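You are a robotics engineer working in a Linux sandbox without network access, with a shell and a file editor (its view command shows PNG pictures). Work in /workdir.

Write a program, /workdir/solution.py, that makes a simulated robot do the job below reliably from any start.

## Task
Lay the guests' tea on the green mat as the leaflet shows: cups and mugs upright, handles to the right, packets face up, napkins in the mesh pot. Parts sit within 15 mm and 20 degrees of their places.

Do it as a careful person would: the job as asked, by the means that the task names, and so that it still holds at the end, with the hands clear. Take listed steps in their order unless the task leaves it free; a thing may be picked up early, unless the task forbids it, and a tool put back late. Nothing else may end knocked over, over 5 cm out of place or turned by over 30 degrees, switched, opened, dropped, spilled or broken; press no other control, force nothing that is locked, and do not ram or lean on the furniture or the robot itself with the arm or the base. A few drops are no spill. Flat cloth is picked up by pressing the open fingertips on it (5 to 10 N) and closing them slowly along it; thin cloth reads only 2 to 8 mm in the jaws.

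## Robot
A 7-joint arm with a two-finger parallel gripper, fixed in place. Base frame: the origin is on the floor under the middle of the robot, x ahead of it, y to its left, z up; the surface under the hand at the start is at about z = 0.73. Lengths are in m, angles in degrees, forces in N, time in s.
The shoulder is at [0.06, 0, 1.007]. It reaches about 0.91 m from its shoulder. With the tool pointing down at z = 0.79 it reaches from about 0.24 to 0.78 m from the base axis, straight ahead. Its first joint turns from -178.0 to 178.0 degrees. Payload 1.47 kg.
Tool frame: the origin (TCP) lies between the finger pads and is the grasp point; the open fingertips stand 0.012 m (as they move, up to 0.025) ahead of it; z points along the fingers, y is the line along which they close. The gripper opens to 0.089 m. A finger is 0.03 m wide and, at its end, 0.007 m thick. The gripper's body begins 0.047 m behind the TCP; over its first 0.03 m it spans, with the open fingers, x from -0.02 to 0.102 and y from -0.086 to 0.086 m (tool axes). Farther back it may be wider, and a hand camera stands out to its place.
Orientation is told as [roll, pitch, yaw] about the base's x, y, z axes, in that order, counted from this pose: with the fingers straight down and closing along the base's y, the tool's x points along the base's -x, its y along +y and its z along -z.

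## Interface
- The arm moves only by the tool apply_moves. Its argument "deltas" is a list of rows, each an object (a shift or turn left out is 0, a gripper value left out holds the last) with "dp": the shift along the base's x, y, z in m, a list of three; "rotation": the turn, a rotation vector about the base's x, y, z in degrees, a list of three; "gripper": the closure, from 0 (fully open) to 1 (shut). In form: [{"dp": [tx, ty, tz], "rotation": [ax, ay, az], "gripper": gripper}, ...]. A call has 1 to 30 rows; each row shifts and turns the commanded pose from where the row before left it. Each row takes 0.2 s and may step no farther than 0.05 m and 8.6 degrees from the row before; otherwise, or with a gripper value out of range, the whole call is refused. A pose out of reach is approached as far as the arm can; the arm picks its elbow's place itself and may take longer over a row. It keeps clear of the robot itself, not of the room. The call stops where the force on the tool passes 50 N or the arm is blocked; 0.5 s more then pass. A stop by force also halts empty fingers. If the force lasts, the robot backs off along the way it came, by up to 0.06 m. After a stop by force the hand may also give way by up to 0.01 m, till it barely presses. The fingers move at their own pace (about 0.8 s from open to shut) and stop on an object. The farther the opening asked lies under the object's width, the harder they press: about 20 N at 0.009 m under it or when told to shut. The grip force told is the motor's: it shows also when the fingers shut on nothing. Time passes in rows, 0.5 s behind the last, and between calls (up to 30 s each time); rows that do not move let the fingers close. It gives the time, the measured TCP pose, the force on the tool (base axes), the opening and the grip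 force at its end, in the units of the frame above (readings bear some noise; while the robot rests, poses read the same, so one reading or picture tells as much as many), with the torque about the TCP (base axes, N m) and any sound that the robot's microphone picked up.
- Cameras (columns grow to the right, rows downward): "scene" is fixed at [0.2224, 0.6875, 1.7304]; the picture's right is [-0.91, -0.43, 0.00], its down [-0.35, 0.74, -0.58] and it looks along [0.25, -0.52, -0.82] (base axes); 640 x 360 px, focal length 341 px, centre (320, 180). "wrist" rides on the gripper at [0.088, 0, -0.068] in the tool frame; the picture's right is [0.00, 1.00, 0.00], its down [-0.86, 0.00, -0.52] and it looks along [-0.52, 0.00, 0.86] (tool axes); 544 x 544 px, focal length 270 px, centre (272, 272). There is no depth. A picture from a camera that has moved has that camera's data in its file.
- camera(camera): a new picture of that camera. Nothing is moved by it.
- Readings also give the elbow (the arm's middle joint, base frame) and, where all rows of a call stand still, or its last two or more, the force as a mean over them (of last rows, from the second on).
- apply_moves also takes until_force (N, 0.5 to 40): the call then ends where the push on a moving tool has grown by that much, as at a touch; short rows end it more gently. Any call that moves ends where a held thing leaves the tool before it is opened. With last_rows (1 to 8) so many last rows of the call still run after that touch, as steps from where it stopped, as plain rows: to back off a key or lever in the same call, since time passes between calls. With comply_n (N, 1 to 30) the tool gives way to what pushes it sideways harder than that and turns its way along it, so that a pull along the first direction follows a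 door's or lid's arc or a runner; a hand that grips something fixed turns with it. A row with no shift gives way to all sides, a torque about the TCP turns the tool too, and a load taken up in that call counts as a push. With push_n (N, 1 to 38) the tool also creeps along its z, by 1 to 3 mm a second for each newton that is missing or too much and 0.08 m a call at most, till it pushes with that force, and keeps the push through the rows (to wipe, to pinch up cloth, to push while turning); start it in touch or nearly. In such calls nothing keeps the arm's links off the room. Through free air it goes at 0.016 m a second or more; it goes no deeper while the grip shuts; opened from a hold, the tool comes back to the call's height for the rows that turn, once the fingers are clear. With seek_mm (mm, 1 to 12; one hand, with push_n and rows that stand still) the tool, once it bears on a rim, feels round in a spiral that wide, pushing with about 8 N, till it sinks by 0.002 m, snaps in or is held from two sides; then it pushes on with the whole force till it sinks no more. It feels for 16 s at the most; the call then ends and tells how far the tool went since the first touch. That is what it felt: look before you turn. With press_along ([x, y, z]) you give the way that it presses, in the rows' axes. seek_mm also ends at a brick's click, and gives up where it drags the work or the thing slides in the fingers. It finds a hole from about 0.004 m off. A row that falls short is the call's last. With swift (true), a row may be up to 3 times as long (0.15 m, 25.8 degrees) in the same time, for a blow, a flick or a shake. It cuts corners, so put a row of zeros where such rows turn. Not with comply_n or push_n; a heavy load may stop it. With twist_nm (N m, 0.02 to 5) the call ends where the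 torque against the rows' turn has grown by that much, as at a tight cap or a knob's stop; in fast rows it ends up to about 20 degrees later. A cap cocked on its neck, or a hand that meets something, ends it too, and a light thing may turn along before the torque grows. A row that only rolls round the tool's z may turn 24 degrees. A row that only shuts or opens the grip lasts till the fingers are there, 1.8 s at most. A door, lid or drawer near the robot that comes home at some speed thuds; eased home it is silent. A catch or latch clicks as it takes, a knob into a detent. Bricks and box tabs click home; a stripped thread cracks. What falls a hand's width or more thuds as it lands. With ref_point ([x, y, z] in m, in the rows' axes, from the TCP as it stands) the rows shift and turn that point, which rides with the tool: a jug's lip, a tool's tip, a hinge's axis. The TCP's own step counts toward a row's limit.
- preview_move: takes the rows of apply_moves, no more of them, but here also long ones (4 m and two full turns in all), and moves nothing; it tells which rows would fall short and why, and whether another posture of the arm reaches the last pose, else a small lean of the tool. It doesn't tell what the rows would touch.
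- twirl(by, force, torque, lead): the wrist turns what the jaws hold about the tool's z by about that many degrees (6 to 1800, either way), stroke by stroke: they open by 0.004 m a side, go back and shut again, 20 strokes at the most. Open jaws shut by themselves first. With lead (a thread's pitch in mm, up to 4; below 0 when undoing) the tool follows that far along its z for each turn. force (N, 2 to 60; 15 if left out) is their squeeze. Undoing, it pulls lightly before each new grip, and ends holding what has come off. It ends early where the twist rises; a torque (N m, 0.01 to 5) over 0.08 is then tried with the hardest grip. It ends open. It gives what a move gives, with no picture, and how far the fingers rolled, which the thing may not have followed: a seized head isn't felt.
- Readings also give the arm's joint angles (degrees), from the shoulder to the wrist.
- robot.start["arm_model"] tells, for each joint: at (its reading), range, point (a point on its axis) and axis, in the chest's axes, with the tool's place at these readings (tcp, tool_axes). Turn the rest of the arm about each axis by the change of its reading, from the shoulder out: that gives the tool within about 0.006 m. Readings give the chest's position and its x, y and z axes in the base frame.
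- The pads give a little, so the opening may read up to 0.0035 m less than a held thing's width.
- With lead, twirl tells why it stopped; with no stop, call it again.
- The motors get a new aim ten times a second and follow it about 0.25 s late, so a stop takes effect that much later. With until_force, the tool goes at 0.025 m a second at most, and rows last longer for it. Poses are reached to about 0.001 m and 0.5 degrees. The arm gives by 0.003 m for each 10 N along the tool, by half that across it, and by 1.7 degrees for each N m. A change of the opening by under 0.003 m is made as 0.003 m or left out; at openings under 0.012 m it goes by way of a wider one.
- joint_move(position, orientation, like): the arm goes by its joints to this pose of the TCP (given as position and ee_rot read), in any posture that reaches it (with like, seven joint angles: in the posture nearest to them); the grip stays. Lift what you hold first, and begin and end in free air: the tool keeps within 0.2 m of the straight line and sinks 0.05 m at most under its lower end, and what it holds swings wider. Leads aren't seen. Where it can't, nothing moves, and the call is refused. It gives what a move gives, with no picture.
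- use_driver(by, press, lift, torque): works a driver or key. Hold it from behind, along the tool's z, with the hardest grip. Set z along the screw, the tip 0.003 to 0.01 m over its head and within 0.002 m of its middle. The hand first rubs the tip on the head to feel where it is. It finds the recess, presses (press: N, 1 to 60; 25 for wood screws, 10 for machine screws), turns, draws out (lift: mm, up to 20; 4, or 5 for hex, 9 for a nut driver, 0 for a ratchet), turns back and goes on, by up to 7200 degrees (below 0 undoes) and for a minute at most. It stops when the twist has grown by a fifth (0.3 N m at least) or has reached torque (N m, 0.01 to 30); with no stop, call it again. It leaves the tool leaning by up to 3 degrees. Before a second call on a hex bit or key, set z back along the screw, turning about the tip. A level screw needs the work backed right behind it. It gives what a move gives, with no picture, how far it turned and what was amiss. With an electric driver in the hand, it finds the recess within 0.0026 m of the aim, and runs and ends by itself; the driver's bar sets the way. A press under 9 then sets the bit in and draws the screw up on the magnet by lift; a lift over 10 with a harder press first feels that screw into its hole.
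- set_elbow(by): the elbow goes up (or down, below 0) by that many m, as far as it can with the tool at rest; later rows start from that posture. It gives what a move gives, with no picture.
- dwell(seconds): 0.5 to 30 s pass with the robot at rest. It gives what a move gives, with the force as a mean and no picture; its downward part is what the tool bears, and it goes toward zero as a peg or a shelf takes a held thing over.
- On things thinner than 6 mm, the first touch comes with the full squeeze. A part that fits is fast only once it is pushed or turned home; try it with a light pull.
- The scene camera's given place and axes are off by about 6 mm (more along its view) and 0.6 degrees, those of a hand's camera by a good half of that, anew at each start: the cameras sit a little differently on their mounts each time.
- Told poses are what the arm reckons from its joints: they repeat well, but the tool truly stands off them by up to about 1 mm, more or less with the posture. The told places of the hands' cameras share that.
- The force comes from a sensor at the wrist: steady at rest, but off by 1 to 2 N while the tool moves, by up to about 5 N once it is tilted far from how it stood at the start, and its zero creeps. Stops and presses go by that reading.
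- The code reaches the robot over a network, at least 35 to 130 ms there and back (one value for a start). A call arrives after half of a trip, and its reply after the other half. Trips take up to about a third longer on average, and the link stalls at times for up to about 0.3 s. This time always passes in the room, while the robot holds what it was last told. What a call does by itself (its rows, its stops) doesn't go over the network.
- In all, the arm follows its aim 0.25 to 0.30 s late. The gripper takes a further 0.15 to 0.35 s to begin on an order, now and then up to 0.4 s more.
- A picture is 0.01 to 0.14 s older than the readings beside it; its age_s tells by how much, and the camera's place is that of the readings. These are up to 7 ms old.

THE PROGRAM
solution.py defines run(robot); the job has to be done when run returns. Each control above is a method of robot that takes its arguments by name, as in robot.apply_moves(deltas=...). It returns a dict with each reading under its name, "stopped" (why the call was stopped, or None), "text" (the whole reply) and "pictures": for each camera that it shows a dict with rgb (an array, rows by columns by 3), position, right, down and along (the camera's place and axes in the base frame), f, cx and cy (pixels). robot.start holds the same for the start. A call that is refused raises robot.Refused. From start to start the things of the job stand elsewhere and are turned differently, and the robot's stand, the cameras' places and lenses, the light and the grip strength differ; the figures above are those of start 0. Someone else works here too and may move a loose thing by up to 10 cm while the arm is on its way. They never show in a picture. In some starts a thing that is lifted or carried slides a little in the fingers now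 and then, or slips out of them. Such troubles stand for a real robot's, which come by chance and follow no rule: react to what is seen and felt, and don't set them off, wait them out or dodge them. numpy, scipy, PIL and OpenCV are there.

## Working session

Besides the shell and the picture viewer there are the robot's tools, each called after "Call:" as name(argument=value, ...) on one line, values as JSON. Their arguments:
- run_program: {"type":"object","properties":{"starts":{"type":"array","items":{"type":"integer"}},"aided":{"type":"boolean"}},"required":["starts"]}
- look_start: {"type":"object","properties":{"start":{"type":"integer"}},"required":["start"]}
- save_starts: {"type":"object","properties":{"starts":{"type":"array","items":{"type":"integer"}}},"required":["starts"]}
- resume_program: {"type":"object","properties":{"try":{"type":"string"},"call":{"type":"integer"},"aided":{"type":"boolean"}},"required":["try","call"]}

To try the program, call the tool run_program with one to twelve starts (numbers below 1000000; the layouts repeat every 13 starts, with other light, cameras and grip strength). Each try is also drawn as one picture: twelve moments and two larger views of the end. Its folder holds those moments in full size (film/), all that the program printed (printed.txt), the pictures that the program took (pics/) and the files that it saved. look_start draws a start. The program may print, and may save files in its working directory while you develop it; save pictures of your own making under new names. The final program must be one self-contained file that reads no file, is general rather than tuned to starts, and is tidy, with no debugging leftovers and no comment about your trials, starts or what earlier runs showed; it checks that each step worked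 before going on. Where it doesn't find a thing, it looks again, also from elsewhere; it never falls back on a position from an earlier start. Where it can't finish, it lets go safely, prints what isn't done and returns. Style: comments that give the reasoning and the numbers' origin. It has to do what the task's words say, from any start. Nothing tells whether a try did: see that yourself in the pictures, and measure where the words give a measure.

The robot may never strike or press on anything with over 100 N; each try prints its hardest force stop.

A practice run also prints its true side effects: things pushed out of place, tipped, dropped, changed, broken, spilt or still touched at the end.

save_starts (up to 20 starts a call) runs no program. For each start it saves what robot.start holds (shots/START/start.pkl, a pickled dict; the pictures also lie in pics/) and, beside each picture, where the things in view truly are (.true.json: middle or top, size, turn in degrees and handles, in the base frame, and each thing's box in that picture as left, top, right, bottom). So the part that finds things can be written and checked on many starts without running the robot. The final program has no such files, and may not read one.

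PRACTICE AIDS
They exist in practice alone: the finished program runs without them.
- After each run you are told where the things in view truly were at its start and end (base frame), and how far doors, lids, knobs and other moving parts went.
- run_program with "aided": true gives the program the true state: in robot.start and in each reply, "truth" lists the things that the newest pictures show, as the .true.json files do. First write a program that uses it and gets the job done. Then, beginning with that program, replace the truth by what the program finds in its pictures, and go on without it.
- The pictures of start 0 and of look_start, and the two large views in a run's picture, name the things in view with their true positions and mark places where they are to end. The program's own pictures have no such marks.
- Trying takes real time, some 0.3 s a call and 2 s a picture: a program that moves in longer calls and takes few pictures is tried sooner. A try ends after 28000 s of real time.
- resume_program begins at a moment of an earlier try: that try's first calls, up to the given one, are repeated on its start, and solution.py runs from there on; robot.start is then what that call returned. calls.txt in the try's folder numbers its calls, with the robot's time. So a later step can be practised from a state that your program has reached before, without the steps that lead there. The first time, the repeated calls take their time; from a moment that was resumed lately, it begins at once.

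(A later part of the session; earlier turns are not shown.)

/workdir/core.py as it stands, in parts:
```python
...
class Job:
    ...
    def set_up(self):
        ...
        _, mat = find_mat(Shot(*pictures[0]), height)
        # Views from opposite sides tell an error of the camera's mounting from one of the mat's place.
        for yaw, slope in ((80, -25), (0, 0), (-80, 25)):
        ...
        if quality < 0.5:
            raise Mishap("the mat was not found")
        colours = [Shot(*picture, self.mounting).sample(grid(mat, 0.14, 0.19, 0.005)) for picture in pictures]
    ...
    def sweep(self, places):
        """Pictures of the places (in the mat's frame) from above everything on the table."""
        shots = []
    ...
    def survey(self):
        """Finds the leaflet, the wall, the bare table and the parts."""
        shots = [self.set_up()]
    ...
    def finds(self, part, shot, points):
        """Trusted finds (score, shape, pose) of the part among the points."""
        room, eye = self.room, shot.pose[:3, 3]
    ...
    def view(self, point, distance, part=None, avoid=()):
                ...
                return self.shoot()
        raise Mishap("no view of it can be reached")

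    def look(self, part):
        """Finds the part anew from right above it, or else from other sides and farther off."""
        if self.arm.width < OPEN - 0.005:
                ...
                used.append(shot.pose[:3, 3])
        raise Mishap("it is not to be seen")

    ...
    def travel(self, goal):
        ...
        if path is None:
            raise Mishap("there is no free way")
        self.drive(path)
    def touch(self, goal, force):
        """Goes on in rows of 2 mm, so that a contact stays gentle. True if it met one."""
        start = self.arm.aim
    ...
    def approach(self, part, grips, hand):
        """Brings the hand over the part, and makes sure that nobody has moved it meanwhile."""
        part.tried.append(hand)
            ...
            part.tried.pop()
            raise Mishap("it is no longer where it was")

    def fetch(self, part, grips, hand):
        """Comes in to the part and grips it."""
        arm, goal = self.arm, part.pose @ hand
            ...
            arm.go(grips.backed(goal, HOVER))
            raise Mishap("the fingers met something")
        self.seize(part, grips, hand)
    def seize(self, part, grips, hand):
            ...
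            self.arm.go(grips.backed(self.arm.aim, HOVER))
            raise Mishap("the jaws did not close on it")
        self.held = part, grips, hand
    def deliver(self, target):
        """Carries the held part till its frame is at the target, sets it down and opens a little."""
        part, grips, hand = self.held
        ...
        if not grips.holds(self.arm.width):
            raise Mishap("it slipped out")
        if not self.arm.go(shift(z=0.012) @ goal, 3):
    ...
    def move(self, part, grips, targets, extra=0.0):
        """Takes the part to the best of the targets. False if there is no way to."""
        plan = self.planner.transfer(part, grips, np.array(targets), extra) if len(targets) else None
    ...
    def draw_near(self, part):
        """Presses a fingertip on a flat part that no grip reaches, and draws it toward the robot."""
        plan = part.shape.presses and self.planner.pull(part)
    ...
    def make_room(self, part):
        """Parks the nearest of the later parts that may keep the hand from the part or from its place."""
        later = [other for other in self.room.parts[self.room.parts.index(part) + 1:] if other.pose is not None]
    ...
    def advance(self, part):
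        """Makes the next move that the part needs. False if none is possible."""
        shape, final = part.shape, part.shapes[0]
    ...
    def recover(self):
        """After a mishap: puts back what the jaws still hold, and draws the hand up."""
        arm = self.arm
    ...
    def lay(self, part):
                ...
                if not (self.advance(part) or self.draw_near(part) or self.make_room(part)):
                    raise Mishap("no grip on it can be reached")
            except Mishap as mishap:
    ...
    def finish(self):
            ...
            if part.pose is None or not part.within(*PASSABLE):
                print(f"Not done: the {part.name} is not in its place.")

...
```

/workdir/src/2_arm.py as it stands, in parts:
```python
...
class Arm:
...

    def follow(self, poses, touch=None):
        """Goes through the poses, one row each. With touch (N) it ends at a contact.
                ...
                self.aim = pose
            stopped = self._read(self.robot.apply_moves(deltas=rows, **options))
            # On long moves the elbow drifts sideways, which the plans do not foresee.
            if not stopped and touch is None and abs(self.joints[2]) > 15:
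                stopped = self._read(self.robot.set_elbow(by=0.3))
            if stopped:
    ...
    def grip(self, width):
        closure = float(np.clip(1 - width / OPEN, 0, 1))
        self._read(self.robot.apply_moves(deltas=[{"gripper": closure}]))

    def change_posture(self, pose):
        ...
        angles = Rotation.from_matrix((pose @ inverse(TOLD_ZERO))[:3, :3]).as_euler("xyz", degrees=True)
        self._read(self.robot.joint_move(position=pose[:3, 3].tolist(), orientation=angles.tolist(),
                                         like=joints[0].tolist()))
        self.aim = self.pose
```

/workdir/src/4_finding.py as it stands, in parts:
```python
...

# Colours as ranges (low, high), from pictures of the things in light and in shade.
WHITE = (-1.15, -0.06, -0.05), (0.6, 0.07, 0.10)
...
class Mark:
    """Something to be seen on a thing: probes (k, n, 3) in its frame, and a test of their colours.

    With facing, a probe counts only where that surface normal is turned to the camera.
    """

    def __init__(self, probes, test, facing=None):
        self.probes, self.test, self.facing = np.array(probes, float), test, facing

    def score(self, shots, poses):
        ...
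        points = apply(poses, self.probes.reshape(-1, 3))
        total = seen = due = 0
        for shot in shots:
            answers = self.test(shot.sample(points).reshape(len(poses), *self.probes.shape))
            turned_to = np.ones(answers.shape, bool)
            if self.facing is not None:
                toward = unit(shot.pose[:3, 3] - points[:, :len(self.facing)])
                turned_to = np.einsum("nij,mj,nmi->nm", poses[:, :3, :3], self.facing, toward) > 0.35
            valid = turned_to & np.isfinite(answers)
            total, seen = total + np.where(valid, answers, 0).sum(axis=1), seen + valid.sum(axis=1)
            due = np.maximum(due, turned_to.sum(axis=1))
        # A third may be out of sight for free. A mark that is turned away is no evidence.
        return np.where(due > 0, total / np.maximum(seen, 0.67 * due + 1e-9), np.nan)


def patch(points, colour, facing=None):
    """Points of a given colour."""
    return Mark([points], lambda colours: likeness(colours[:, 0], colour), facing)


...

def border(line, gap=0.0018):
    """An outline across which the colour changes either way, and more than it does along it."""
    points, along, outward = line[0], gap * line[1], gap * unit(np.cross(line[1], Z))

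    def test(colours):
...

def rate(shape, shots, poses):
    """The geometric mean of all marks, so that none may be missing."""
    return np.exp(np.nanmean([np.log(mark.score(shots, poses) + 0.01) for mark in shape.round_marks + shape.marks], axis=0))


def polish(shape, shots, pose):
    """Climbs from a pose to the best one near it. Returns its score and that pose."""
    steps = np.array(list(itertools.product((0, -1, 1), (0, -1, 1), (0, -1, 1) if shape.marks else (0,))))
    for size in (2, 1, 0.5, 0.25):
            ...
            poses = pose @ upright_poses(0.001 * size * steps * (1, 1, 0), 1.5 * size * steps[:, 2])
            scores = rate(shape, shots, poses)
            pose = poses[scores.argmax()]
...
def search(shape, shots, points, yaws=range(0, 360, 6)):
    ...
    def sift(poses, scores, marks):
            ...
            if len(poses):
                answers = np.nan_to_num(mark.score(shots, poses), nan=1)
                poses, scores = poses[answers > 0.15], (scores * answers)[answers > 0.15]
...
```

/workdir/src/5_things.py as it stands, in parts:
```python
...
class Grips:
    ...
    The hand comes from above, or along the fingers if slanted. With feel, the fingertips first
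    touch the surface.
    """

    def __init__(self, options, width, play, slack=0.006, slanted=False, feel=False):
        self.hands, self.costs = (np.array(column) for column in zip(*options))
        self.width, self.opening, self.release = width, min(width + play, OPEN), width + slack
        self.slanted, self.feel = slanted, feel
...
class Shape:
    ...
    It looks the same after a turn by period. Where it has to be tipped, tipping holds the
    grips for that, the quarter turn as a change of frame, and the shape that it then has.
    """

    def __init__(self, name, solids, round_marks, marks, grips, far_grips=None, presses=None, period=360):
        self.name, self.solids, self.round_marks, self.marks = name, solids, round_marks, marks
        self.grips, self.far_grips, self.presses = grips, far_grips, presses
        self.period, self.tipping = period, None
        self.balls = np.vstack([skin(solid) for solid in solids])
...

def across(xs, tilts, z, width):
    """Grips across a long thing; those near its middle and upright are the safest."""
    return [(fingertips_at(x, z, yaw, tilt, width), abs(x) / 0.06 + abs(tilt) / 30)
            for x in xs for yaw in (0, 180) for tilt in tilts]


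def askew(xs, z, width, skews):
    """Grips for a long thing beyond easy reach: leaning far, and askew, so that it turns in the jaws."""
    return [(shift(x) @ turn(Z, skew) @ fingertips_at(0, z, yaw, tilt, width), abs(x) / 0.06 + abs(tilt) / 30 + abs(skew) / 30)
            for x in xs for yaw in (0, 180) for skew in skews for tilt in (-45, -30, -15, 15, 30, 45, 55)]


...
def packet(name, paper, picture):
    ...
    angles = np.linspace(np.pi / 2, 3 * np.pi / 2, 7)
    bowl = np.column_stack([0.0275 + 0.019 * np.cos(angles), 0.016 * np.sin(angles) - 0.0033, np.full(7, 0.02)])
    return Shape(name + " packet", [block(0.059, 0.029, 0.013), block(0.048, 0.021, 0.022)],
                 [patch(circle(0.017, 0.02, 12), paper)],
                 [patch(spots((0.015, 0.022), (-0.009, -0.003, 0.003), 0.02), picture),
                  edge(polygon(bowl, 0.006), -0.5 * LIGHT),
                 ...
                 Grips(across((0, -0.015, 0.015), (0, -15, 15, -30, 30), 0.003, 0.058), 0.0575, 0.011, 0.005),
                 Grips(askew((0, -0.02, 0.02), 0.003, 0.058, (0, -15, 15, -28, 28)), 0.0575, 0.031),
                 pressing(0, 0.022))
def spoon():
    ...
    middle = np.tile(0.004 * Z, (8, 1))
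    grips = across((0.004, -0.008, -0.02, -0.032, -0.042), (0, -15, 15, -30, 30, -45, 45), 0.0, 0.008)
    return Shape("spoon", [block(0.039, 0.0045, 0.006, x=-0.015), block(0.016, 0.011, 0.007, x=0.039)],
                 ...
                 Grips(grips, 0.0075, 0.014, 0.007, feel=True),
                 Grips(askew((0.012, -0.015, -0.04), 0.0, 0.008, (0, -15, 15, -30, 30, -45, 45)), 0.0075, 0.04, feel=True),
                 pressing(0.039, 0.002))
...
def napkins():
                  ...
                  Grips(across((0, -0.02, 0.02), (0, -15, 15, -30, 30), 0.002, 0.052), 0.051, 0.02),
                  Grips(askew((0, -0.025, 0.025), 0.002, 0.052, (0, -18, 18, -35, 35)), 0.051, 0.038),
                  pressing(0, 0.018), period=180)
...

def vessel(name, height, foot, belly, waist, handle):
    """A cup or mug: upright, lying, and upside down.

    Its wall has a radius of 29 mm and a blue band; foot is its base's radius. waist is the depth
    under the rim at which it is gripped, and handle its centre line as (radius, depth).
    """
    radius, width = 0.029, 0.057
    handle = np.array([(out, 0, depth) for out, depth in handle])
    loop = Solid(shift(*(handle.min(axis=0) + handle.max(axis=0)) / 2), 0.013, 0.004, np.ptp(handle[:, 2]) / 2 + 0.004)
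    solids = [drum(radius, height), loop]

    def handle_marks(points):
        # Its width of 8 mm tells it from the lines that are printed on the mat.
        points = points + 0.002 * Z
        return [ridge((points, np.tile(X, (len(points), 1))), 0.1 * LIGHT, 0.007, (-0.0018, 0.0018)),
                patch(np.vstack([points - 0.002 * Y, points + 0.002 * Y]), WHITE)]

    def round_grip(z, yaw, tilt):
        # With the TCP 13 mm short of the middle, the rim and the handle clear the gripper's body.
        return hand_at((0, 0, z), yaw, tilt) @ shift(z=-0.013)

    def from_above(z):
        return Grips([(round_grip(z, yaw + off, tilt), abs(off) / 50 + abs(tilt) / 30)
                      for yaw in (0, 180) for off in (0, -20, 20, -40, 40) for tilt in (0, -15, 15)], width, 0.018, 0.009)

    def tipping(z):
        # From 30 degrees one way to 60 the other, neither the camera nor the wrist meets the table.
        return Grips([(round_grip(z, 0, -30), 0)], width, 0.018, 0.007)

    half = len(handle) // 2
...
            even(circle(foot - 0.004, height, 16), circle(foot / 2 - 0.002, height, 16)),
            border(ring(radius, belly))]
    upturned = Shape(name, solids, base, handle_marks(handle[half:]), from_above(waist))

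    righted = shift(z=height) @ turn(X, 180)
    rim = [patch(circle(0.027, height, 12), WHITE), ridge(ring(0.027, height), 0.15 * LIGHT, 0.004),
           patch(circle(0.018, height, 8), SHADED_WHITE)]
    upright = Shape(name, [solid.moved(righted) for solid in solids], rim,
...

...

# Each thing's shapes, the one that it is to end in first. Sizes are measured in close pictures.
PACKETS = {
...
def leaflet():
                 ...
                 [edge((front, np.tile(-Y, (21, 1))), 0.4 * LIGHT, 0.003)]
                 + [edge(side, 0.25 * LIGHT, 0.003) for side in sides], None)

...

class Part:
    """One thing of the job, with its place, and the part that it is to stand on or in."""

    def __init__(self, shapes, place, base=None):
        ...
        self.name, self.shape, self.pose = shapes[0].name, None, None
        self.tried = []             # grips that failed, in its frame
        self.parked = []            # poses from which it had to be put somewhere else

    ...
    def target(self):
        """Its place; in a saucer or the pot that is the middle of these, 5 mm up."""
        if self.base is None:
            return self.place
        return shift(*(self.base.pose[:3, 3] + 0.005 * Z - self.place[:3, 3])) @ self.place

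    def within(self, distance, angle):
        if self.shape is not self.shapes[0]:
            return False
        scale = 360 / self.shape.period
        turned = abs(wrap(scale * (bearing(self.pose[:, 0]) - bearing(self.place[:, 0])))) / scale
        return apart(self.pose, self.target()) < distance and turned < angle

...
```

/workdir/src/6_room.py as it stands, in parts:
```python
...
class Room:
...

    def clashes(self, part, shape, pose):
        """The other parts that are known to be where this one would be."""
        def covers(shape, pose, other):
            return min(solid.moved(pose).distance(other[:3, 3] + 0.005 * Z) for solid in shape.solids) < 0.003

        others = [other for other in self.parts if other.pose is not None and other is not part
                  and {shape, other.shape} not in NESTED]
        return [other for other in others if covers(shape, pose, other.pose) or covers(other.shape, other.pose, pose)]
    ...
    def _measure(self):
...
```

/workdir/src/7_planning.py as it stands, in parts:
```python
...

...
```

```bash
cd /workdir && python3 - <<'E'
def sub(p,pairs):
    s=open(p).read()
    for a,b in pairs:
        assert s.count(a)==1,(p,a,s.count(a))
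        s=s.replace(a,b)
    open(p,'w').write(s)

sub('src/2_arm.py',[
('''    def follow(self, poses, touch=None):''','''    def _call(self, control, **arguments):
        try:
            return self._read(control(**arguments))
        except self.robot.Refused as refusal:
            self.aim = self.pose
            raise Mishap(f"the robot refused a move ({refusal})") from refusal

    def follow(self, poses, touch=None):'''),
('self._read(self.robot.apply_moves(deltas=rows, **options))','self._call(self.robot.apply_moves, deltas=rows, **options)'),
('self._read(self.robot.set_elbow(by=0.3))','self._call(self.robot.set_elbow, by=0.3)'),
('self._read(self.robot.apply_moves(deltas=[{"gripper": closure}]))','self._call(self.robot.apply_moves, deltas=[{"gripper": closure}])'),
('''        self._read(self.robot.joint_move(position=pose[:3, 3].tolist(), orientation=angles.tolist(),
                                         like=joints[0].tolist()))''','''        self._call(self.robot.joint_move, position=pose[:3, 3].tolist(), orientation=angles.tolist(),
                   like=joints[0].tolist())'''),
])

sub('src/4_finding.py',[
('''    """Something to be seen on a thing: probes (k, n, 3) in its frame, and a test of their colours.

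    With facing, a probe counts only where that surface normal is turned to the camera.
    """

    def __init__(self, probes, test, facing=None):
        self.probes, self.test, self.facing = np.array(probes, float), test, facing
''','''    """Something to be seen on a thing: n groups of k probes (k, n, 3) in its frame, and a test of their colours."""

    def __init__(self, probes, test):
        self.probes, self.test = np.array(probes, float), test
'''),
('''        total = seen = due = 0
        for shot in shots:
            answers = self.test(shot.sample(points).reshape(len(poses), *self.probes.shape))
            turned_to = np.ones(answers.shape, bool)
            if self.facing is not None:
                toward = unit(shot.pose[:3, 3] - points[:, :len(self.facing)])
                turned_to = np.einsum("nij,mj,nmi->nm", poses[:, :3, :3], self.facing, toward) > 0.35
            valid = turned_to & np.isfinite(answers)
            total, seen = total + np.where(valid, answers, 0).sum(axis=1), seen + valid.sum(axis=1)
            due = np.maximum(due, turned_to.sum(axis=1))
        # A third may be out of sight for free. A mark that is turned away is no evidence.
        return np.where(due > 0, total / np.maximum(seen, 0.67 * due + 1e-9), np.nan)


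def patch(points, colour, facing=None):
    """Points of a given colour."""
    return Mark([points], lambda colours: likeness(colours[:, 0], colour), facing)
''','''        answers = np.hstack([self.test(shot.sample(points).reshape(len(poses), *self.probes.shape)) for shot in shots])
        # A third of it may be out of sight for free.
        return np.nansum(answers, axis=1) / np.maximum(np.isfinite(answers).sum(axis=1), 0.67 * self.probes.shape[1])


def patch(points, colour):
    """Points of a given colour."""
    return Mark([points], lambda colours: likeness(colours[:, 0], colour))


def trace(points, colour):
    """Points of which at least one has a given colour."""
    return Mark(points[:, None], lambda colours: likeness(colours, colour).max(axis=1))
'''),
('''def border(line, gap=0.0018):
    """An outline across which the colour changes either way, and more than it does along it."""
    points, along, outward = line[0], gap * line[1], gap * unit(np.cross(line[1], Z))
''','''def border(line, gap=0.0018):
    """An outline across which the colour changes either way, and more than it does along it."""
    points, along, outward = line[0], gap * line[1], gap * unit(np.cross(line[1], Z))
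'''),
('''def rate(shape, shots, poses):
    """The geometric mean of all marks, so that none may be missing."""
    return np.exp(np.nanmean([np.log(mark.score(shots, poses) + 0.01) for mark in shape.round_marks + shape.marks], axis=0))


def polish(shape, shots, pose):
    """Climbs from a pose to the best one near it. Returns its score and that pose."""
''','''def rate(marks, shots, poses):
    """The geometric mean of the marks' scores, so that none may be missing."""
    return np.exp(np.mean([np.log(mark.score(shots, poses) + 0.01) for mark in marks], axis=0))


def polish(shape, shots, pose, marks=None):
    """Climbs from a pose to the one near it that fits the marks best. Returns its score and that pose."""
'''),
('scores = rate(shape, shots, poses)','scores = rate(marks or shape.round_marks + shape.marks, shots, poses)'),
('answers = np.nan_to_num(mark.score(shots, poses), nan=1)','answers = mark.score(shots, poses)'),
])

s=open('src/5_things.py').read()
a=s.index('def vessel('); b=s.index("# Each thing's shapes")
s=s[:a]+'''def vessel(name, height, foot, belly, waist, handle):
    """A cup or mug: upright, upside down, and fallen on its side.

    Its wall has a radius of 29 mm and foot is that of its base. The rest are depths under the rim:
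    belly where the wall begins to narrow, waist where it is gripped, and handle that part's
    centre line as (radius, depth).
    """
    radius, width, band = 0.029, 0.057, 0.14 * height
    handle = np.array([(out, 0, depth) for out, depth in handle])
    body = drum(radius, height)
    loop = Solid(shift(*(handle.min(axis=0) + handle.max(axis=0)) / 2), 0.013, 0.004, np.ptp(handle[:, 2]) / 2 + 0.004)

    def shape(frame, solids, round_marks, marks, grips):
        # White on white is easily imagined, so these shapes have to fit more closely than the others.
        return Shape(name, [solid.moved(frame) for solid in solids], round_marks, marks, grips, trust=0.84)

    def handle_marks(points):
        # Its width of 8 mm tells it from the lines that are printed on the mat.
        points = points + 0.002 * Z
        return [ridge((points, np.tile(X, (len(points), 1))), 0.1 * LIGHT, 0.007, (-0.0018, 0.0018)),
                patch(np.vstack([points - 0.002 * Y, points + 0.002 * Y]), WHITE)]

    def round_grip(x, z, yaw, tilt):
        # With the TCP 13 mm short of the middle, the rim and the handle clear the gripper's body.
        return hand_at((x, 0, z), yaw, tilt) @ shift(z=-0.013)

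    def from_above(z):
        return Grips([(round_grip(0, z, yaw + off, tilt), abs(off) / 50 + abs(tilt) / 30)
                      for yaw in (0, 180) for off in (0, -20, 20, -40, 40) for tilt in (0, -15, 15)],
                     width, 0.018, 0.009)

    def tipping(x, z):
        # From 30 degrees one way to 60 the other, neither the camera nor the wrist meets the table.
        return Grips([(round_grip(x, z, 0, -30), 0)], width, 0.018, 0.007)

    half = len(handle) // 2
    base = [patch(circle(0.012, height, 6), WHITE), edge(ring(foot, height), 0.08 * LIGHT - 0.025 * YELLOW),
            even(circle(foot - 0.004, height, 16), circle(foot / 2 - 0.002, height, 16)), border(ring(radius, belly))]
    upturned = shape(np.eye(4), [body, loop], base, handle_marks(handle[half:]), from_above(waist))

    righted = shift(z=height) @ turn(X, 180)
    rim = [patch(circle(0.027, height, 12), WHITE), ridge(ring(0.027, height), 0.15 * LIGHT, 0.004),
           patch(circle(0.018, height, 8), SHADED_WHITE)]
    upright = shape(righted, [body, loop], rim, handle_marks(apply(righted, handle[:half])), from_above(height - waist))

    # Between its two quarter turns it lies with the handle up, and is not let out of the jaws.
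    laid = shift(z=radius) @ turn(Y, -90) @ shift(z=-waist)
    lying = shape(laid, [body, loop], [], [], None)
    upturned.tipping = tipping(0, waist), laid, lying
    lying.tipping = tipping(0, radius), righted @ inverse(laid), upright

    # Left to itself it rolls till the handle meets the table, so it is gripped 6 mm higher. The
    # frame is under the blue band, which is easy to find.
    def arc(radius, depth):
        angles = np.radians(np.linspace(-55, 55, 9))
        points = np.column_stack([radius * np.cos(angles), radius * np.sin(angles), np.full(9, depth)])
        return apply(rolled, points), np.tile(Y, (9, 1))

    rolled = shift(band - waist) @ laid
    flanks = spots(band - np.linspace(0.002, belly - 0.002, 8), (-radius, radius), radius)
    side = [patch(arc(radius, band)[0], BAND_BLUE), ridge(arc(radius, band), -0.3 * YELLOW, 0.0065),
            patch(np.vstack([arc(0.024, depth)[0] for depth in (waist, height - 0.008)]), SHADED_WHITE),
            border((flanks, np.tile(X, (16, 1)))), border(arc(foot, height))]
    fallen = shape(rolled, [body, loop.moved(turn(Z, 118)), loop.moved(turn(Z, -118))],
                   [trace(circle(0.01, 0.057, 12), BAND_BLUE), trace(circle(0.012, 0.057, 6), WHITE)], side,
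                   Grips([(round_grip(band - waist, radius + 0.001, yaw, 0), 0) for yaw in (0, 180)], width, 0.018))
    fallen.tipping = tipping(band - waist, radius + 0.006), righted @ inverse(rolled), upright
    return [upright, upturned, fallen]


'''+s[b:]
open('src/5_things.py','w').write(s)
sub('src/5_things.py',[
('''    touch the surface.
    """

    def __init__(self, options, width, play, slack=0.006, slanted=False, feel=False):
        self.hands, self.costs = (np.array(column) for column in zip(*options))
''','''    touch the surface. A third item in an option is how the thing turns as the jaws close.
    """

    def __init__(self, options, width, play, slack=0.006, slanted=False, feel=False):
        self.hands, self.costs, *self.turns = (np.array(column) for column in zip(*options))
'''),
('''    grips for that, the quarter turn as a change of frame, and the shape that it then has.
    """

    def __init__(self, name, solids, round_marks, marks, grips, far_grips=None, presses=None, period=360):''',
'''    grips for that, the quarter turn as a change of frame, and the shape that it then has.
    A find counts if its score is over trust; right ones reach about 0.9.
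    """

    def __init__(self, name, solids, round_marks, marks, grips, far_grips=None, presses=None, period=360, trust=0.62):'''),
('self.period, self.tipping = period, None','self.period, self.trust, self.tipping = period, trust, None'),
('''def across(xs, tilts, z, width):
    """Grips across a long thing; those near its middle and upright are the safest."""
    return [(fingertips_at(x, z, yaw, tilt, width), abs(x) / 0.06 + abs(tilt) / 30)
            for x in xs for yaw in (0, 180) for tilt in tilts]


def askew(xs, z, width, skews):
    """Grips for a long thing beyond easy reach: leaning far, and askew, so that it turns in the jaws."""
    return [(shift(x) @ turn(Z, skew) @ fingertips_at(0, z, yaw, tilt, width), abs(x) / 0.06 + abs(tilt) / 30 + abs(skew) / 30)
            for x in xs for yaw in (0, 180) for skew in skews for tilt in (-45, -30, -15, 15, 30, 45, 55)]
''','''def across(xs, tilts, z, width, corner=0.0):
    """Grips across a long thing; those near its middle and upright are the safest.

    Leaning fingertips bite a thin thing with their lower corner, which is that far from their middle.
    """
    return [(shift(x) @ turn(Z, yaw) @ fingertips_at(corner * np.sign(tilt), z, 0, tilt, width),
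             abs(x) / 0.06 + abs(tilt) / 30) for x in xs for yaw in (0, 180) for tilt in tilts]


def askew(xs, skews, z, width, corner=0.0):
    """Grips for a long thing beyond easy reach: leaning far, and askew, so that it turns in the jaws."""
    turns = [(x, skew, shift(x) @ turn(Z, skew) @ shift(-x)) for x in xs for skew in skews]
    return [(turned @ hand, cost + abs(skew) / 30, turned) for x, skew, turned in turns
            for hand, cost in across((x,), (-45, -30, -15, 15, 30, 45, 55), z, width, corner)]
'''),
('0.0275 + 0.019','0.0258 + 0.019'),('spots((0.015, 0.022)','spots((0.013, 0.020)'),
('askew((0, -0.02, 0.02), 0.003, 0.058, (0, -15, 15, -28, 28))','askew((0, -0.02, 0.02), (0, -15, 15, -28, 28), 0.003, 0.058)'),
('grips = across((0.004, -0.008, -0.02, -0.032, -0.042), (0, -15, 15, -30, 30, -45, 45), 0.0, 0.008)',
 'grips = across((0.004, -0.008, -0.02, -0.032, -0.042), (0, -15, 15, -30, 30, -45, 45), 0.0, 0.008, 0.009)\n    far_grips = askew((0.01, -0.012, -0.034), (0, -15, 15, -30, 30, -45, 45), 0.0, 0.008, 0.009)'),
('Grips(askew((0.012, -0.015, -0.04), 0.0, 0.008, (0, -15, 15, -30, 30, -45, 45)), 0.0075, 0.04, feel=True)','Grips(far_grips, 0.0075, 0.04, feel=True)'),
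('askew((0, -0.025, 0.025), 0.002, 0.052, (0, -18, 18, -35, 35))','askew((0, -0.025, 0.025), (0, -18, 18, -35, 35), 0.002, 0.052)'),
('''        self.tried = []             # grips that failed, in its frame
''','''        self.lost = True            # it has to be searched for
        self.tried = []             # grips that failed, in its frame
'''),
('''        if self.shape is not self.shapes[0]:
            return False
''','''        if self.lost or self.shape is not self.shapes[0]:
            return False
'''),
('''        return apart(self.pose, self.target()) < distance and turned < angle''',
'''        return turned < angle and apart(self.pose, self.target()) < distance and apart(self.pose, self.place) < PASSABLE[0]'''),
('''class Part:
''','''# The task allows 15 mm and 20 degrees; our own measure may be off by 3 mm and 4 degrees.
GOOD, PASSABLE = (0.006, 8), (0.012, 16)


class Part:
'''),
])

sub('src/6_room.py',[
('''        bare &= self.top
''','''        self.inland = self.STEP * ndimage.distance_transform_edt(self.top)
        bare &= self.top
'''),
('''        def covers(shape, pose, other):
            return min(solid.moved(pose).distance(other[:3, 3] + 0.005 * Z) for solid in shape.solids) < 0.003
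''','''        def covers(shape, pose, other):
            # A spoon that lies raised is seen up to 15 mm off, differently from each side.
            inside = min(solid.moved(pose).distance(other[:3, 3] + 0.005 * Z) for solid in shape.solids) < 0.003
            return inside or apart(pose, other) < 0.018
'''),
])

sub('src/7_planning.py',[
('''        for failed in part.tried:
''','''        for turns in grips.turns:
            swept = apply(part.pose @ turns, part.shape.balls[:, :3])
            room = np.minimum(self.room.lookup(self.room.uncluttered, swept).min(axis=1),
                              self.room.gap(carried(part.pose @ turns, part.shape.balls), part))
            costs += 3 * ramp(room, 0.003, -0.006)
        for failed in part.tried:
'''),
('''                cost += 0.2 * ramp(spare, 0.024, 0.005)
''','''                cost += 0.2 * ramp(spare, 0.024, 0.005)
                if held:
                    cost += 0.25 * ramp(room.lookup(room.inland, (legs[1] @ inverse(held[2]))[:, :3, 3]).min(), 0.07, 0)
'''),
('''        # The cost is the height, with more for a detour, a tilted load, or under 24 mm to spare.''',
 '''        # The cost is the height, with more for a detour, under 24 mm to spare, or a load that
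        # is tilted or near the table's edge.'''),
])
E
cat > src/8_job.py <<'E'

# ---------------------------------------------------------------------------- the job

TABLE = 0.73                        # as the interface tells it; the calibration refines it
# Places in the mat's frame whose pictures cover the table within reach, and a second such round.
ROUNDS = ([(0, -0.36), (0.3, -0.36), (0.28, 0), (0.3, 0.4), (0, 0.4)],
          [(0, 0.65), (0.25, 0.6), (0.15, 0.25), (-0.05, 0), (0.15, -0.25), (0.1, -0.5)])


class Job:
    def __init__(self, robot):
        self.robot, self.arm = robot, Arm(robot)
        self.mounting, self.tint = np.eye(4), 0.0
        self.room = self.planner = self.home = None
        self.held = None            # (part, grips, hand pose in its frame) while the jaws hold it

    # ---- the first look round

    def picture(self):
        return self.robot.camera(camera="wrist")["pictures"]["wrist"], self.arm.pose, self.arm.width

    def shoot(self):
        return Shot(*self.picture(), self.mounting, self.tint)

    def set_up(self):
        """Finds the mat and calibrates the hand camera on it. Returns a picture of it."""
        arm, height = self.arm, TABLE + MAT_THICKNESS
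        # Nothing on the table is higher than the leaflet's 0.27 m.
        arm.go(shift(z=max(0, height + 0.35 - arm.pose[2, 3])) @ arm.pose)
        # If it is not where the scene camera suggests, the hand camera looks all round.
        _, suggested = find_mat(Shot(self.robot.start["pictures"]["scene"]), height)
        for guess in [suggested] + [turn(Z, yaw) @ shift(0.48, 0, height) for yaw in (0, 45, 90, -45, -90)]:
            if not arm.kinematics.solve(viewing(guess[:3, 3], bearing(guess[:, 0]), 0, 0.4)[None])[1][0]:
                continue
            arm.change_posture(viewing(guess[:3, 3], bearing(guess[:, 0]), 0, 0.4))
            pictures = [self.picture()]
            score, mat = find_mat(Shot(*pictures[0]), height)
            if score < 0.55:
                continue
            # Views from opposite sides tell an error of the camera's mounting from one of the mat's place.
            for yaw, slope in ((80, -25), (0, 0), (-80, 25)):
                arm.go(viewing((mat @ shift(-0.02))[:3, 3], bearing(mat[:, 0]) + yaw, slope, 0.27))
                pictures.append(self.picture())
            arm.go(shift(z=height + 0.32 - arm.aim[2, 3]) @ arm.aim)
            mat, mounting, quality = calibrate([Shot(*picture) for picture in pictures], mat)
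            if quality > 0.5:
                colours = [Shot(*picture, mounting).sample(grid(mat, 0.14, 0.19, 0.005)) for picture in pictures]
                self.mounting, self.tint = mounting, np.nanmedian(colours, axis=(0, 1, 2)) - MAT_COLOUR
                self.room, self.home = Room(mat), viewing(mat[:3, 3], bearing(mat[:, 0]), 0, 0.4)
                self.planner = Planner(arm, self.room)
                return Shot(*pictures[0], self.mounting, self.tint)
        raise Mishap("the mat was not found")

    def sweep(self, places):
        """Pictures of the places (in the mat's frame) from above everything on the table."""
        shots = []
        for place in places:
            point = (self.room.mat @ shift(*place))[:3, 3]
            yaw, slopes = bearing(point - self.arm.kinematics.shoulder), np.arange(0, 41, 10)
            hands = np.array([viewing(point, yaw, slope, 0.4 / np.cos(np.radians(slope))) for slope in slopes])
            if self.reach(hands[cheapest(slopes / 30 + self.planner.strain(hands, OPEN), 5)]):
                shots.append(self.shoot())
        return shots

    def survey(self):
        """Finds the leaflet, the wall, the bare table and the parts."""
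        shots = [self.set_up()]
        for places in ROUNDS:
            shots += self.sweep(places)
            if self.map_room(shots):
                return
        raise Mishap("the leaflet was not found, so no way is known to be free")

    def map_room(self, shots):
        room = self.room
        finds = search(LEAFLET, shots, room.cells.reshape(-1, 3), bearing(room.mat[:, 0]) + np.arange(-45, 46, 1.5))
        if not finds or finds[0][0] < LEAFLET.trust:
            return False
        room.fixtures += [solid.moved(finds[0][1]) for solid in LEAFLET.solids]
        for shot in shots:
            room.note(shot)
        room.add_wall()
        self.assign(room.parts, shots)
        # Of two alike, the one nearer to the mat is taken first.
        for first, second in zip(room.parts, room.parts[1:]):
            if first.name == second.name and not second.lost and apart(second.pose, room.mat) < apart(first.pose, room.mat):
                first.shape, first.pose, second.shape, second.pose = second.shape, second.pose, first.shape, first.pose
        # Now that the parts are known, they can be told from what else lies on the table.
        room.votes[:] = 0
        for shot in shots:
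            room.note(shot)
        return True

    def assign(self, parts, shots):
        """Gives the lost parts the best finds, anywhere on the table, that are not some other part."""
        room = self.room
        points = room.cells[ndimage.binary_dilation(room.top, iterations=3)]
        points = points[norm(points - self.arm.kinematics.shoulder) < 1.0]
        kinds = {part.name: part for part in parts}
        finds = [find for part in kinds.values() for shot in shots for find in self.finds(part, shot, points)]
        for _, shape, pose in sorted(finds, key=lambda find: -find[0]):
            part = next((part for part in parts if part.lost and part.name == shape.name), None)
            if part and not room.clashes(part, shape, pose):
                part.shape, part.pose, part.lost = shape, pose, False

    # ---- looking at one part

    def finds(self, part, shot, points):
        """Trusted finds (score, shape, pose) of the part among the points."""
        room, eye = self.room, shot.pose[:3, 3]
        points = points[unit(eye - points)[:, 2] > 0.6]
        points = points[~room.hidden(eye, points, room.fixtures)]
        points[:, 2] = room.surface(points)
        in_base = np.zeros(len(points), bool)
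        if part.base is not None and not part.base.lost:
            in_base = norm((points - part.base.pose[:3, 3])[:, :2]) < 0.027
            points[in_base, 2] = part.target()[2, 3]
        finds = []
        for shape in part.shapes:
            # The napkins stand nowhere but in the pot.
            for score, pose in search(shape, [shot], points[in_base] if shape is NAPKINS[0] else points):
                # Where another part is known to be, the clearly better match counts.
                rivals = [polish(other.shape, [shot], other.pose)[0] for other in room.clashes(part, shape, pose)]
                if score > shape.trust and score > max(rivals, default=0) + 0.05:
                    finds.append((score, shape, pose))
        return finds

    def view(self, point, distance, part=None, avoid=()):
        if self.arm.width < OPEN - 0.005:
            self.arm.grip(OPEN)
        if not self.reach(self.planner.views(point, distance, part, avoid)):
            raise Mishap("no view of it can be reached")
        return self.shoot()

    def hunt(self, part):
        """Searches the whole table for a lost part, beginning where it was last seen."""
        points = apply(self.room.mat, [(*place, 0) for places in ROUNDS for place in places])
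        if part.pose is not None:
            points = points[np.argsort(norm(points - part.pose[:3, 3]))]
        for point in points:
            if self.reach(self.planner.views(point, 0.33)):
                self.assign([part], [self.shoot()])
                if not part.lost:
                    return
        raise Mishap("it is nowhere to be seen")

    def look(self, part):
        """Finds the part anew from right above it, or else from other sides and farther off."""
        if part.lost:
            self.hunt(part)
        used = []
        for distance in (0.25, 0.25, 0.3, 0.36, 0.42):
            aimed = part.pose
            shot = self.view(aimed[:3, 3] + part.shape.height / 2 * Z, distance, part, used)
            finds = self.finds(part, shot, grid(aimed, 0.55 * distance, 0.55 * distance, 0.003).reshape(-1, 3))
            if not finds:
                used.append(shot.pose[:3, 3])
                continue
            _, part.shape, part.pose = max(finds, key=lambda find: find[0] - 0.3 * apart(find[2], aimed))
            self.room.note(shot)
            if apart(part.pose, aimed) > 0.015:
                part.tried = []
            if apart(part.pose, aimed) < 0.04:
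                return
        part.lost = True
        raise Mishap("it is not to be seen")

    def still_there(self, part, shot, leeway):
        """Whether those of its marks that are in plain sight show the part where it is thought to be."""
        eye, solids = shot.pose[:3, 3], self.room.solids(part) + part.solids()[:1]
        marks = []
        for mark in part.shape.round_marks + part.shape.marks:
            points = apply(part.pose, mark.probes)
            hidden = self.room.hidden(eye, points + 0.008 * unit(eye - points), solids)
            plain = (np.isfinite(shot.sample(points)[..., 0]) & ~hidden).all(axis=0)
            if plain.mean() > 0.3:
                marks.append(Mark(mark.probes[:, plain], mark.test))
        # The tray and the spoon rest raise a part by up to 10 mm.
        for rise in (0, 0.005, 0.01) if marks else ():
            score, seen = polish(part.shape, [shot], shift(z=rise) @ part.pose, marks)
            if score > 0.55 and unlikeness(shift(z=-rise) @ seen, part.pose) < leeway:
                return True
        return False

    # ---- moving the hand

    def drive(self, path):
        stopped = self.arm.follow(path)
        if stopped:
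            raise Mishap(f"the arm stopped ({stopped})")

    def reach(self, goals):
        """Goes to the first of the goals to which there is a free way. False if there is none."""
        for goal in goals:
            path = self.planner.route(goal, self.held)
            if path is not None:
                self.drive(path)
                return True
        return False

    def travel(self, goal):
        if not self.reach([goal]):
            raise Mishap("there is no free way")

    def touch(self, goal, force):
        """Goes on in rows of 2 mm, so that a contact stays gentle. True if it met one."""
        start = self.arm.aim
        way = goal[:3, 3] - start[:3, 3]
        parts = np.linspace(0, 1, int(norm(way) / 0.002) + 2)[1:]
        return bool(self.arm.follow([shift(*part * way) @ start for part in parts], force))

    def approach(self, part, grips, hand):
        """Brings the hand over the part, and makes sure that nobody has moved it meanwhile."""
        part.tried.append(hand)
        self.arm.grip(grips.opening)
        self.travel(grips.backed(part.pose @ hand, HOVER))
        # A view from here may be poor. Once looks from above have twice found it unmoved, they count.
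        if len(part.tried) <= 2 and not self.still_there(part, self.shoot(), 0.016):
            raise Mishap("it is no longer where it was")

    def fetch(self, part, grips, hand):
        """Comes in to the part and grips it."""
        arm, goal = self.arm, part.pose @ hand
        self.approach(part, grips, hand)
        if grips.feel:
            blocked = arm.go(grips.backed(goal, 0.018), 4)
            if not blocked and self.touch(grips.backed(goal, -0.005), 2):
                # The fingertips come forward as they close.
                arm.go(grips.backed(arm.aim, 0.0007 + finger_reach(grips.width) - finger_reach(grips.opening)))
        else:
            blocked = arm.go(grips.backed(goal, 0.012), 4) or self.touch(goal, 4)
            blocked = blocked and norm((arm.pose - goal)[:3, 3]) > 0.004
        if blocked:
            arm.go(grips.backed(goal, HOVER))
            raise Mishap("the fingers met something")
        self.seize(part, grips, hand)

    def seize(self, part, grips, hand):
        # 15 mm under its width gives the full squeeze.
        self.arm.grip(max(0, grips.width - 0.015))
        if not grips.holds(self.arm.width):
            self.arm.grip(grips.opening)
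            self.arm.go(grips.backed(self.arm.aim, HOVER))
            raise Mishap("the jaws did not close on it")
        self.held = part, grips, hand

    def deliver(self, target):
        """Carries the held part till its frame is at the target, sets it down and opens a little."""
        _, grips, hand = self.held
        goal = target @ hand
        if grips.slanted:
            # A pinched saucer hangs down by about 10 degrees, and so lands 4 mm nearer to the hand.
            goal = shift(*0.004 * unit(goal[:2, 2])) @ goal
        self.travel(shift(z=LANDING) @ goal)
        if not grips.holds(self.arm.width):
            raise Mishap("it slipped out")
        if not self.arm.go(shift(z=0.012) @ goal, 3):
            self.touch(shift(z=-0.002 if grips.slanted else -0.012) @ goal, 3)
        self.arm.grip(grips.release)
        self.held = None

    def recover(self):
        """After a mishap: puts back what the jaws still hold, and draws the hand up."""
        arm = self.arm
        if self.held:
            part, grips, hand = self.held
            if grips.holds(arm.width):
                try:
                    self.deliver(part.pose)
                except Mishap:
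                    self.touch(shift(z=self.room.table - arm.aim[2, 3]) @ arm.aim, 3)
            if self.held:
                below = arm.pose @ inverse(hand)
                part.pose = shift(*below[:2, 3], self.room.table) @ turn(Z, bearing(below[:, 0]))
            arm.grip(grips.release)
            self.held = None
            arm.go(grips.backed(arm.aim, 0.06), 6)
        if abs(arm.joints[2]) > 45 or abs(arm.joints[4]) > 130 or arm.joints[5] < 10:
            # The arm has slipped into a twisted posture. High over the mat there is room to undo that.
            arm.go(shift(z=max(0, (self.home - arm.aim)[2, 3])) @ arm.aim)
            arm.go(shift(*(self.home - arm.aim)[:3, 3]) @ arm.aim)
            arm.change_posture(self.home)

    # ---- moving a part

    def move(self, part, grips, targets, extra=0.0):
        """Takes the part to the best of the targets. False if there is no way to."""
        plan = self.planner.transfer(part, grips, np.array(targets), extra) if len(targets) else None
        if plan is None:
            return False
        hand, target = plan
        self.fetch(part, grips, hand)
        self.deliver(target)
        part.pose, part.tried = target, []
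        if part.shape.tipping and grips is part.shape.tipping[0]:
            _, quarter, part.shape = part.shape.tipping
            part.pose = target @ inverse(quarter)
            if part.shape.tipping:
                self.tip_again(part)
        self.drive(blend(self.arm.aim, grips.backed(self.arm.aim, 0.06)))
        return True

    def tip_again(self, part):
        """Gives a cup its second quarter turn. In between, the open jaws stay round it so that it cannot roll off."""
        grips, quarter, upright = part.shape.tipping
        part.tried.append(grips.hands[0])
        self.drive(blend(self.arm.aim, part.pose @ grips.hands[0]))
        self.seize(part, grips, grips.hands[0])
        station = part.pose @ turn(Z, 180)
        self.deliver(station @ quarter)
        part.shape, part.pose, part.tried = upright, station, []

    def park(self, part, shun=()):
        """Puts the part down where it is out of the way, and easy to take to its place."""
        shape = part.shape
        part.parked.append(part.pose)
        anyhow = circle(norm(shape.balls[:, :2]).max(), 0, 16)
        for grips, outline in ((shape.grips, shape.balls[:, :3]), (shape.far_grips, anyhow)):
            if grips:
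                poses, costs = self.planner.free_poses(part, outline, range(0, 360, 45), True, shun)
                costs += self.planner.prospects(part, poses)
                # It should not end as it has lain before.
                for before in part.parked:
                    costs += [3 * ramp(unlikeness(pose, before), 0.12, 0.04) for pose in poses]
                best = cheapest(costs, 100)
                if self.move(part, grips, poses[best], costs[best]):
                    return True
        return False

    def draw_near(self, part):
        """Presses a fingertip on a flat part that no grip reaches, and draws it toward the robot."""
        plan = part.shape.presses and self.planner.pull(part)
        if not plan:
            return False
        arm, (hand, way) = self.arm, plan
        goal = part.pose @ hand
        self.approach(part, part.shape.presses, hand)
        if not arm.go(shift(z=0.015) @ goal, 4) and self.touch(shift(z=-0.008) @ goal, 2.5):
            # The arm gives by 0.3 mm for each newton, so half a millimetre more keeps the press light.
            arm.go(shift(*way) @ shift(z=-0.0005) @ arm.aim, 12)
            part.pose, part.tried = shift(*(arm.pose - goal)[:2, 3]) @ part.pose, []
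        self.drive(blend(arm.aim, shift(z=0.05) @ arm.aim))
        return True

    def make_room(self, part):
        """Parks the nearest of the later parts that may keep the hand from the part or from its place."""
        later = [other for other in self.room.after(part) if not other.within(*PASSABLE)]
        costs = [min(apart(other.pose, part.pose), apart(other.pose, part.place)) - other.shape.height
                 + 0.1 * len(other.parked) for other in later]
        return any(costs[index] < 0.2 and self.put_aside(later[index], (part.pose, part.place))
                   for index in cheapest(costs, 3))

    def put_aside(self, part, shun=()):
        self.look(part)
        parked = self.park(part, shun)
        if parked:
            self.look(part)
        return parked

    def advance(self, part):
        """Makes the next move that the part needs. False if none is possible."""
        shape = part.shape
        if part.last_move():
            # Either end of the napkins may come up.
            for _ in range(1 if shape is part.shapes[0] else 2):
                if self.move(part, *part.last_move()):
                    return True
                part.pose = part.pose @ turn(Z, shape.period)
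            return self.park(part)
        grips, quarter, tipped = shape.tipping
        stations, costs = self.planner.stations(part)
        turned = turn(Z, 0 if tipped.tipping else 180)
        return self.move(part, grips, stations @ turned @ quarter, costs) or self.move(part, shape.grips, stations, costs)

    def lay(self, part):
        """Looks at the part and moves it, until it is seen in its place. Returns what hindered that, or None."""
        troubles = []
        # The longest honest way takes six moves; the rest is for mishaps.
        for attempt in range(14):
            try:
                obstacle = self.room.in_the_way(part)
                if obstacle and self.put_aside(obstacle):
                    continue
                self.look(part)
                if part.within(*(GOOD if attempt < 8 else PASSABLE)):
                    return None
                if not (self.advance(part) or self.draw_near(part) or self.make_room(part)):
                    if part.within(*PASSABLE):
                        return None
                    raise Mishap("no grip on it can be reached")
            except Mishap as mishap:
                troubles.append(str(mishap))
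                self.recover()
                if troubles[-4:] == 4 * troubles[-1:]:
                    break
        return troubles[-1] if troubles else "it would not stay in its place"

    def work(self):
        """Lays the parts in order, then checks them all and lays again any that are off. Returns the failures."""
        self.survey()
        failures, due = {}, self.room.parts
        for _ in range(3):
            for part in due:
                on_nothing = part.base is not None and not part.base.within(*PASSABLE)
                failures[part] = f"the {part.base.name} for it is not in place" if on_nothing else self.lay(part)
            # This view also leaves the hand open and clear of everything.
            shot = self.view(self.room.mat[:3, 3], 0.34)
            due = [part for part in self.room.parts if failures[part] or not self.still_there(part, shot, 0.008)]
        return [f"the {part.name}: {reason}" for part, reason in failures.items() if reason]


def run(robot):
    try:
        failures = Job(robot).work()
    except Mishap as mishap:
        failures = [f"the setting was given up, since {mishap}"]
    for failure in failures:
        print("Not done:", failure)
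E
python3 - <<'E'
def sub(p,pairs):
    s=open(p).read()
    for a,b in pairs:
        assert s.count(a)==1,(p,a,s.count(a))
        s=s.replace(a,b)
    open(p,'w').write(s)
sub('/workdir/src/5_things.py',[
('for side in sides], None)','for side in sides], None, trust=0.5)'),
('''    def within(self, distance, angle):''','''    def last_move(self):
        """The grips and the targets that bring it to its place, or None if it has to be turned over first."""
        final = self.shapes[0]
        targets = np.array([self.target() @ turn(Z, yaw) for yaw in range(0, 360, final.period)])
        if self.shape is final:
            return final.grips, targets
        grips, quarter, _ = self.shape.tipping
        return (grips, targets @ quarter) if self.shapes is NAPKINS else None

    def within(self, distance, angle):'''),
('''        if self.base is None:
            return self.place
''','''        if self.base is None or not self.base.within(*PASSABLE):
            return self.place
'''),
])
sub('/workdir/src/6_room.py',[
('''    def clashes(self, part, shape, pose):''','''    def after(self, part):
        """The parts whose turn comes later, as far as they have been found."""
        return [other for other in self.parts[self.parts.index(part) + 1:] if not other.lost]

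    def in_the_way(self, part):
        """A later part that lies on the part's place or too near it for the fingers, or None."""
        final, target = part.shapes[0], part.target()
        for other in self.after(part):
            gaps = [solid.distance(apply(target, final.balls[:, :3])).min() for solid in other.solids()]
            gaps += [solid.moved(target).distance(apply(other.pose, other.shape.balls[:, :3])).min() for solid in final.solids]
            if min(gaps) < 0.018 and not other.within(*PASSABLE) and not part.within(*PASSABLE):
                return other
        return None

    def clashes(self, part, shape, pose):'''),
('''        others = [other for other in self.parts if other.pose is not None and other is not part
''','''        others = [other for other in self.parts if not other.lost and other is not part
'''),
])
sub('/workdir/src/7_planning.py',[
('''    def route(self, goal, held=None, start=None):''','''    def prospects(self, part, poses):
        """For each of the poses, the cost of taking the part from there with a grip that suits its place."""
        if not part.last_move() or not len(poses):
            return 0.0
        grips, targets = part.last_move()
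        places = (targets[:2, None] @ grips.hands).reshape(-1, 4, 4)
        fits = grips.costs + self.strain(places, grips.release, part, grips).reshape(-1, len(grips.hands)).min(axis=0)
        costs = [fits[index] - fits.min() + self.strain(poses @ grips.hands[index], grips.opening, part, grips)
                 for index in cheapest(fits, 5)]
        return np.min(costs + [np.full(len(poses), 4.0)], axis=0)

    def stations(self, part):
        """Free poses where a cup can be tipped, with their costs."""
        poses, costs = self.free_poses(part, circle(0.048, 0, 12), range(0, 360, 30), False)
        # If it got away, it could roll 6 cm before its handle stopped it.
        costs += 2 * ramp(self.room.lookup(self.room.inland, poses[:, :3, 3]), 0.12, 0.07)
        grips, quarter, _ = part.shapes[1].tipping
        leaning = grips.hands[0], quarter @ grips.hands[0]
        for hand in (*leaning, *blend(*leaning)[3::4]):
            costs = costs + self.strain(poses @ hand, grips.opening, part, grips) / 2
            best = cheapest(costs, len(costs))
            poses, costs = poses[best], costs[best]
        return poses[:30], costs[:30]

    def route(self, goal, held=None, start=None):'''),
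])
E
./build.sh && python3 -c "import core"
```

```text
1733 solution.py
```

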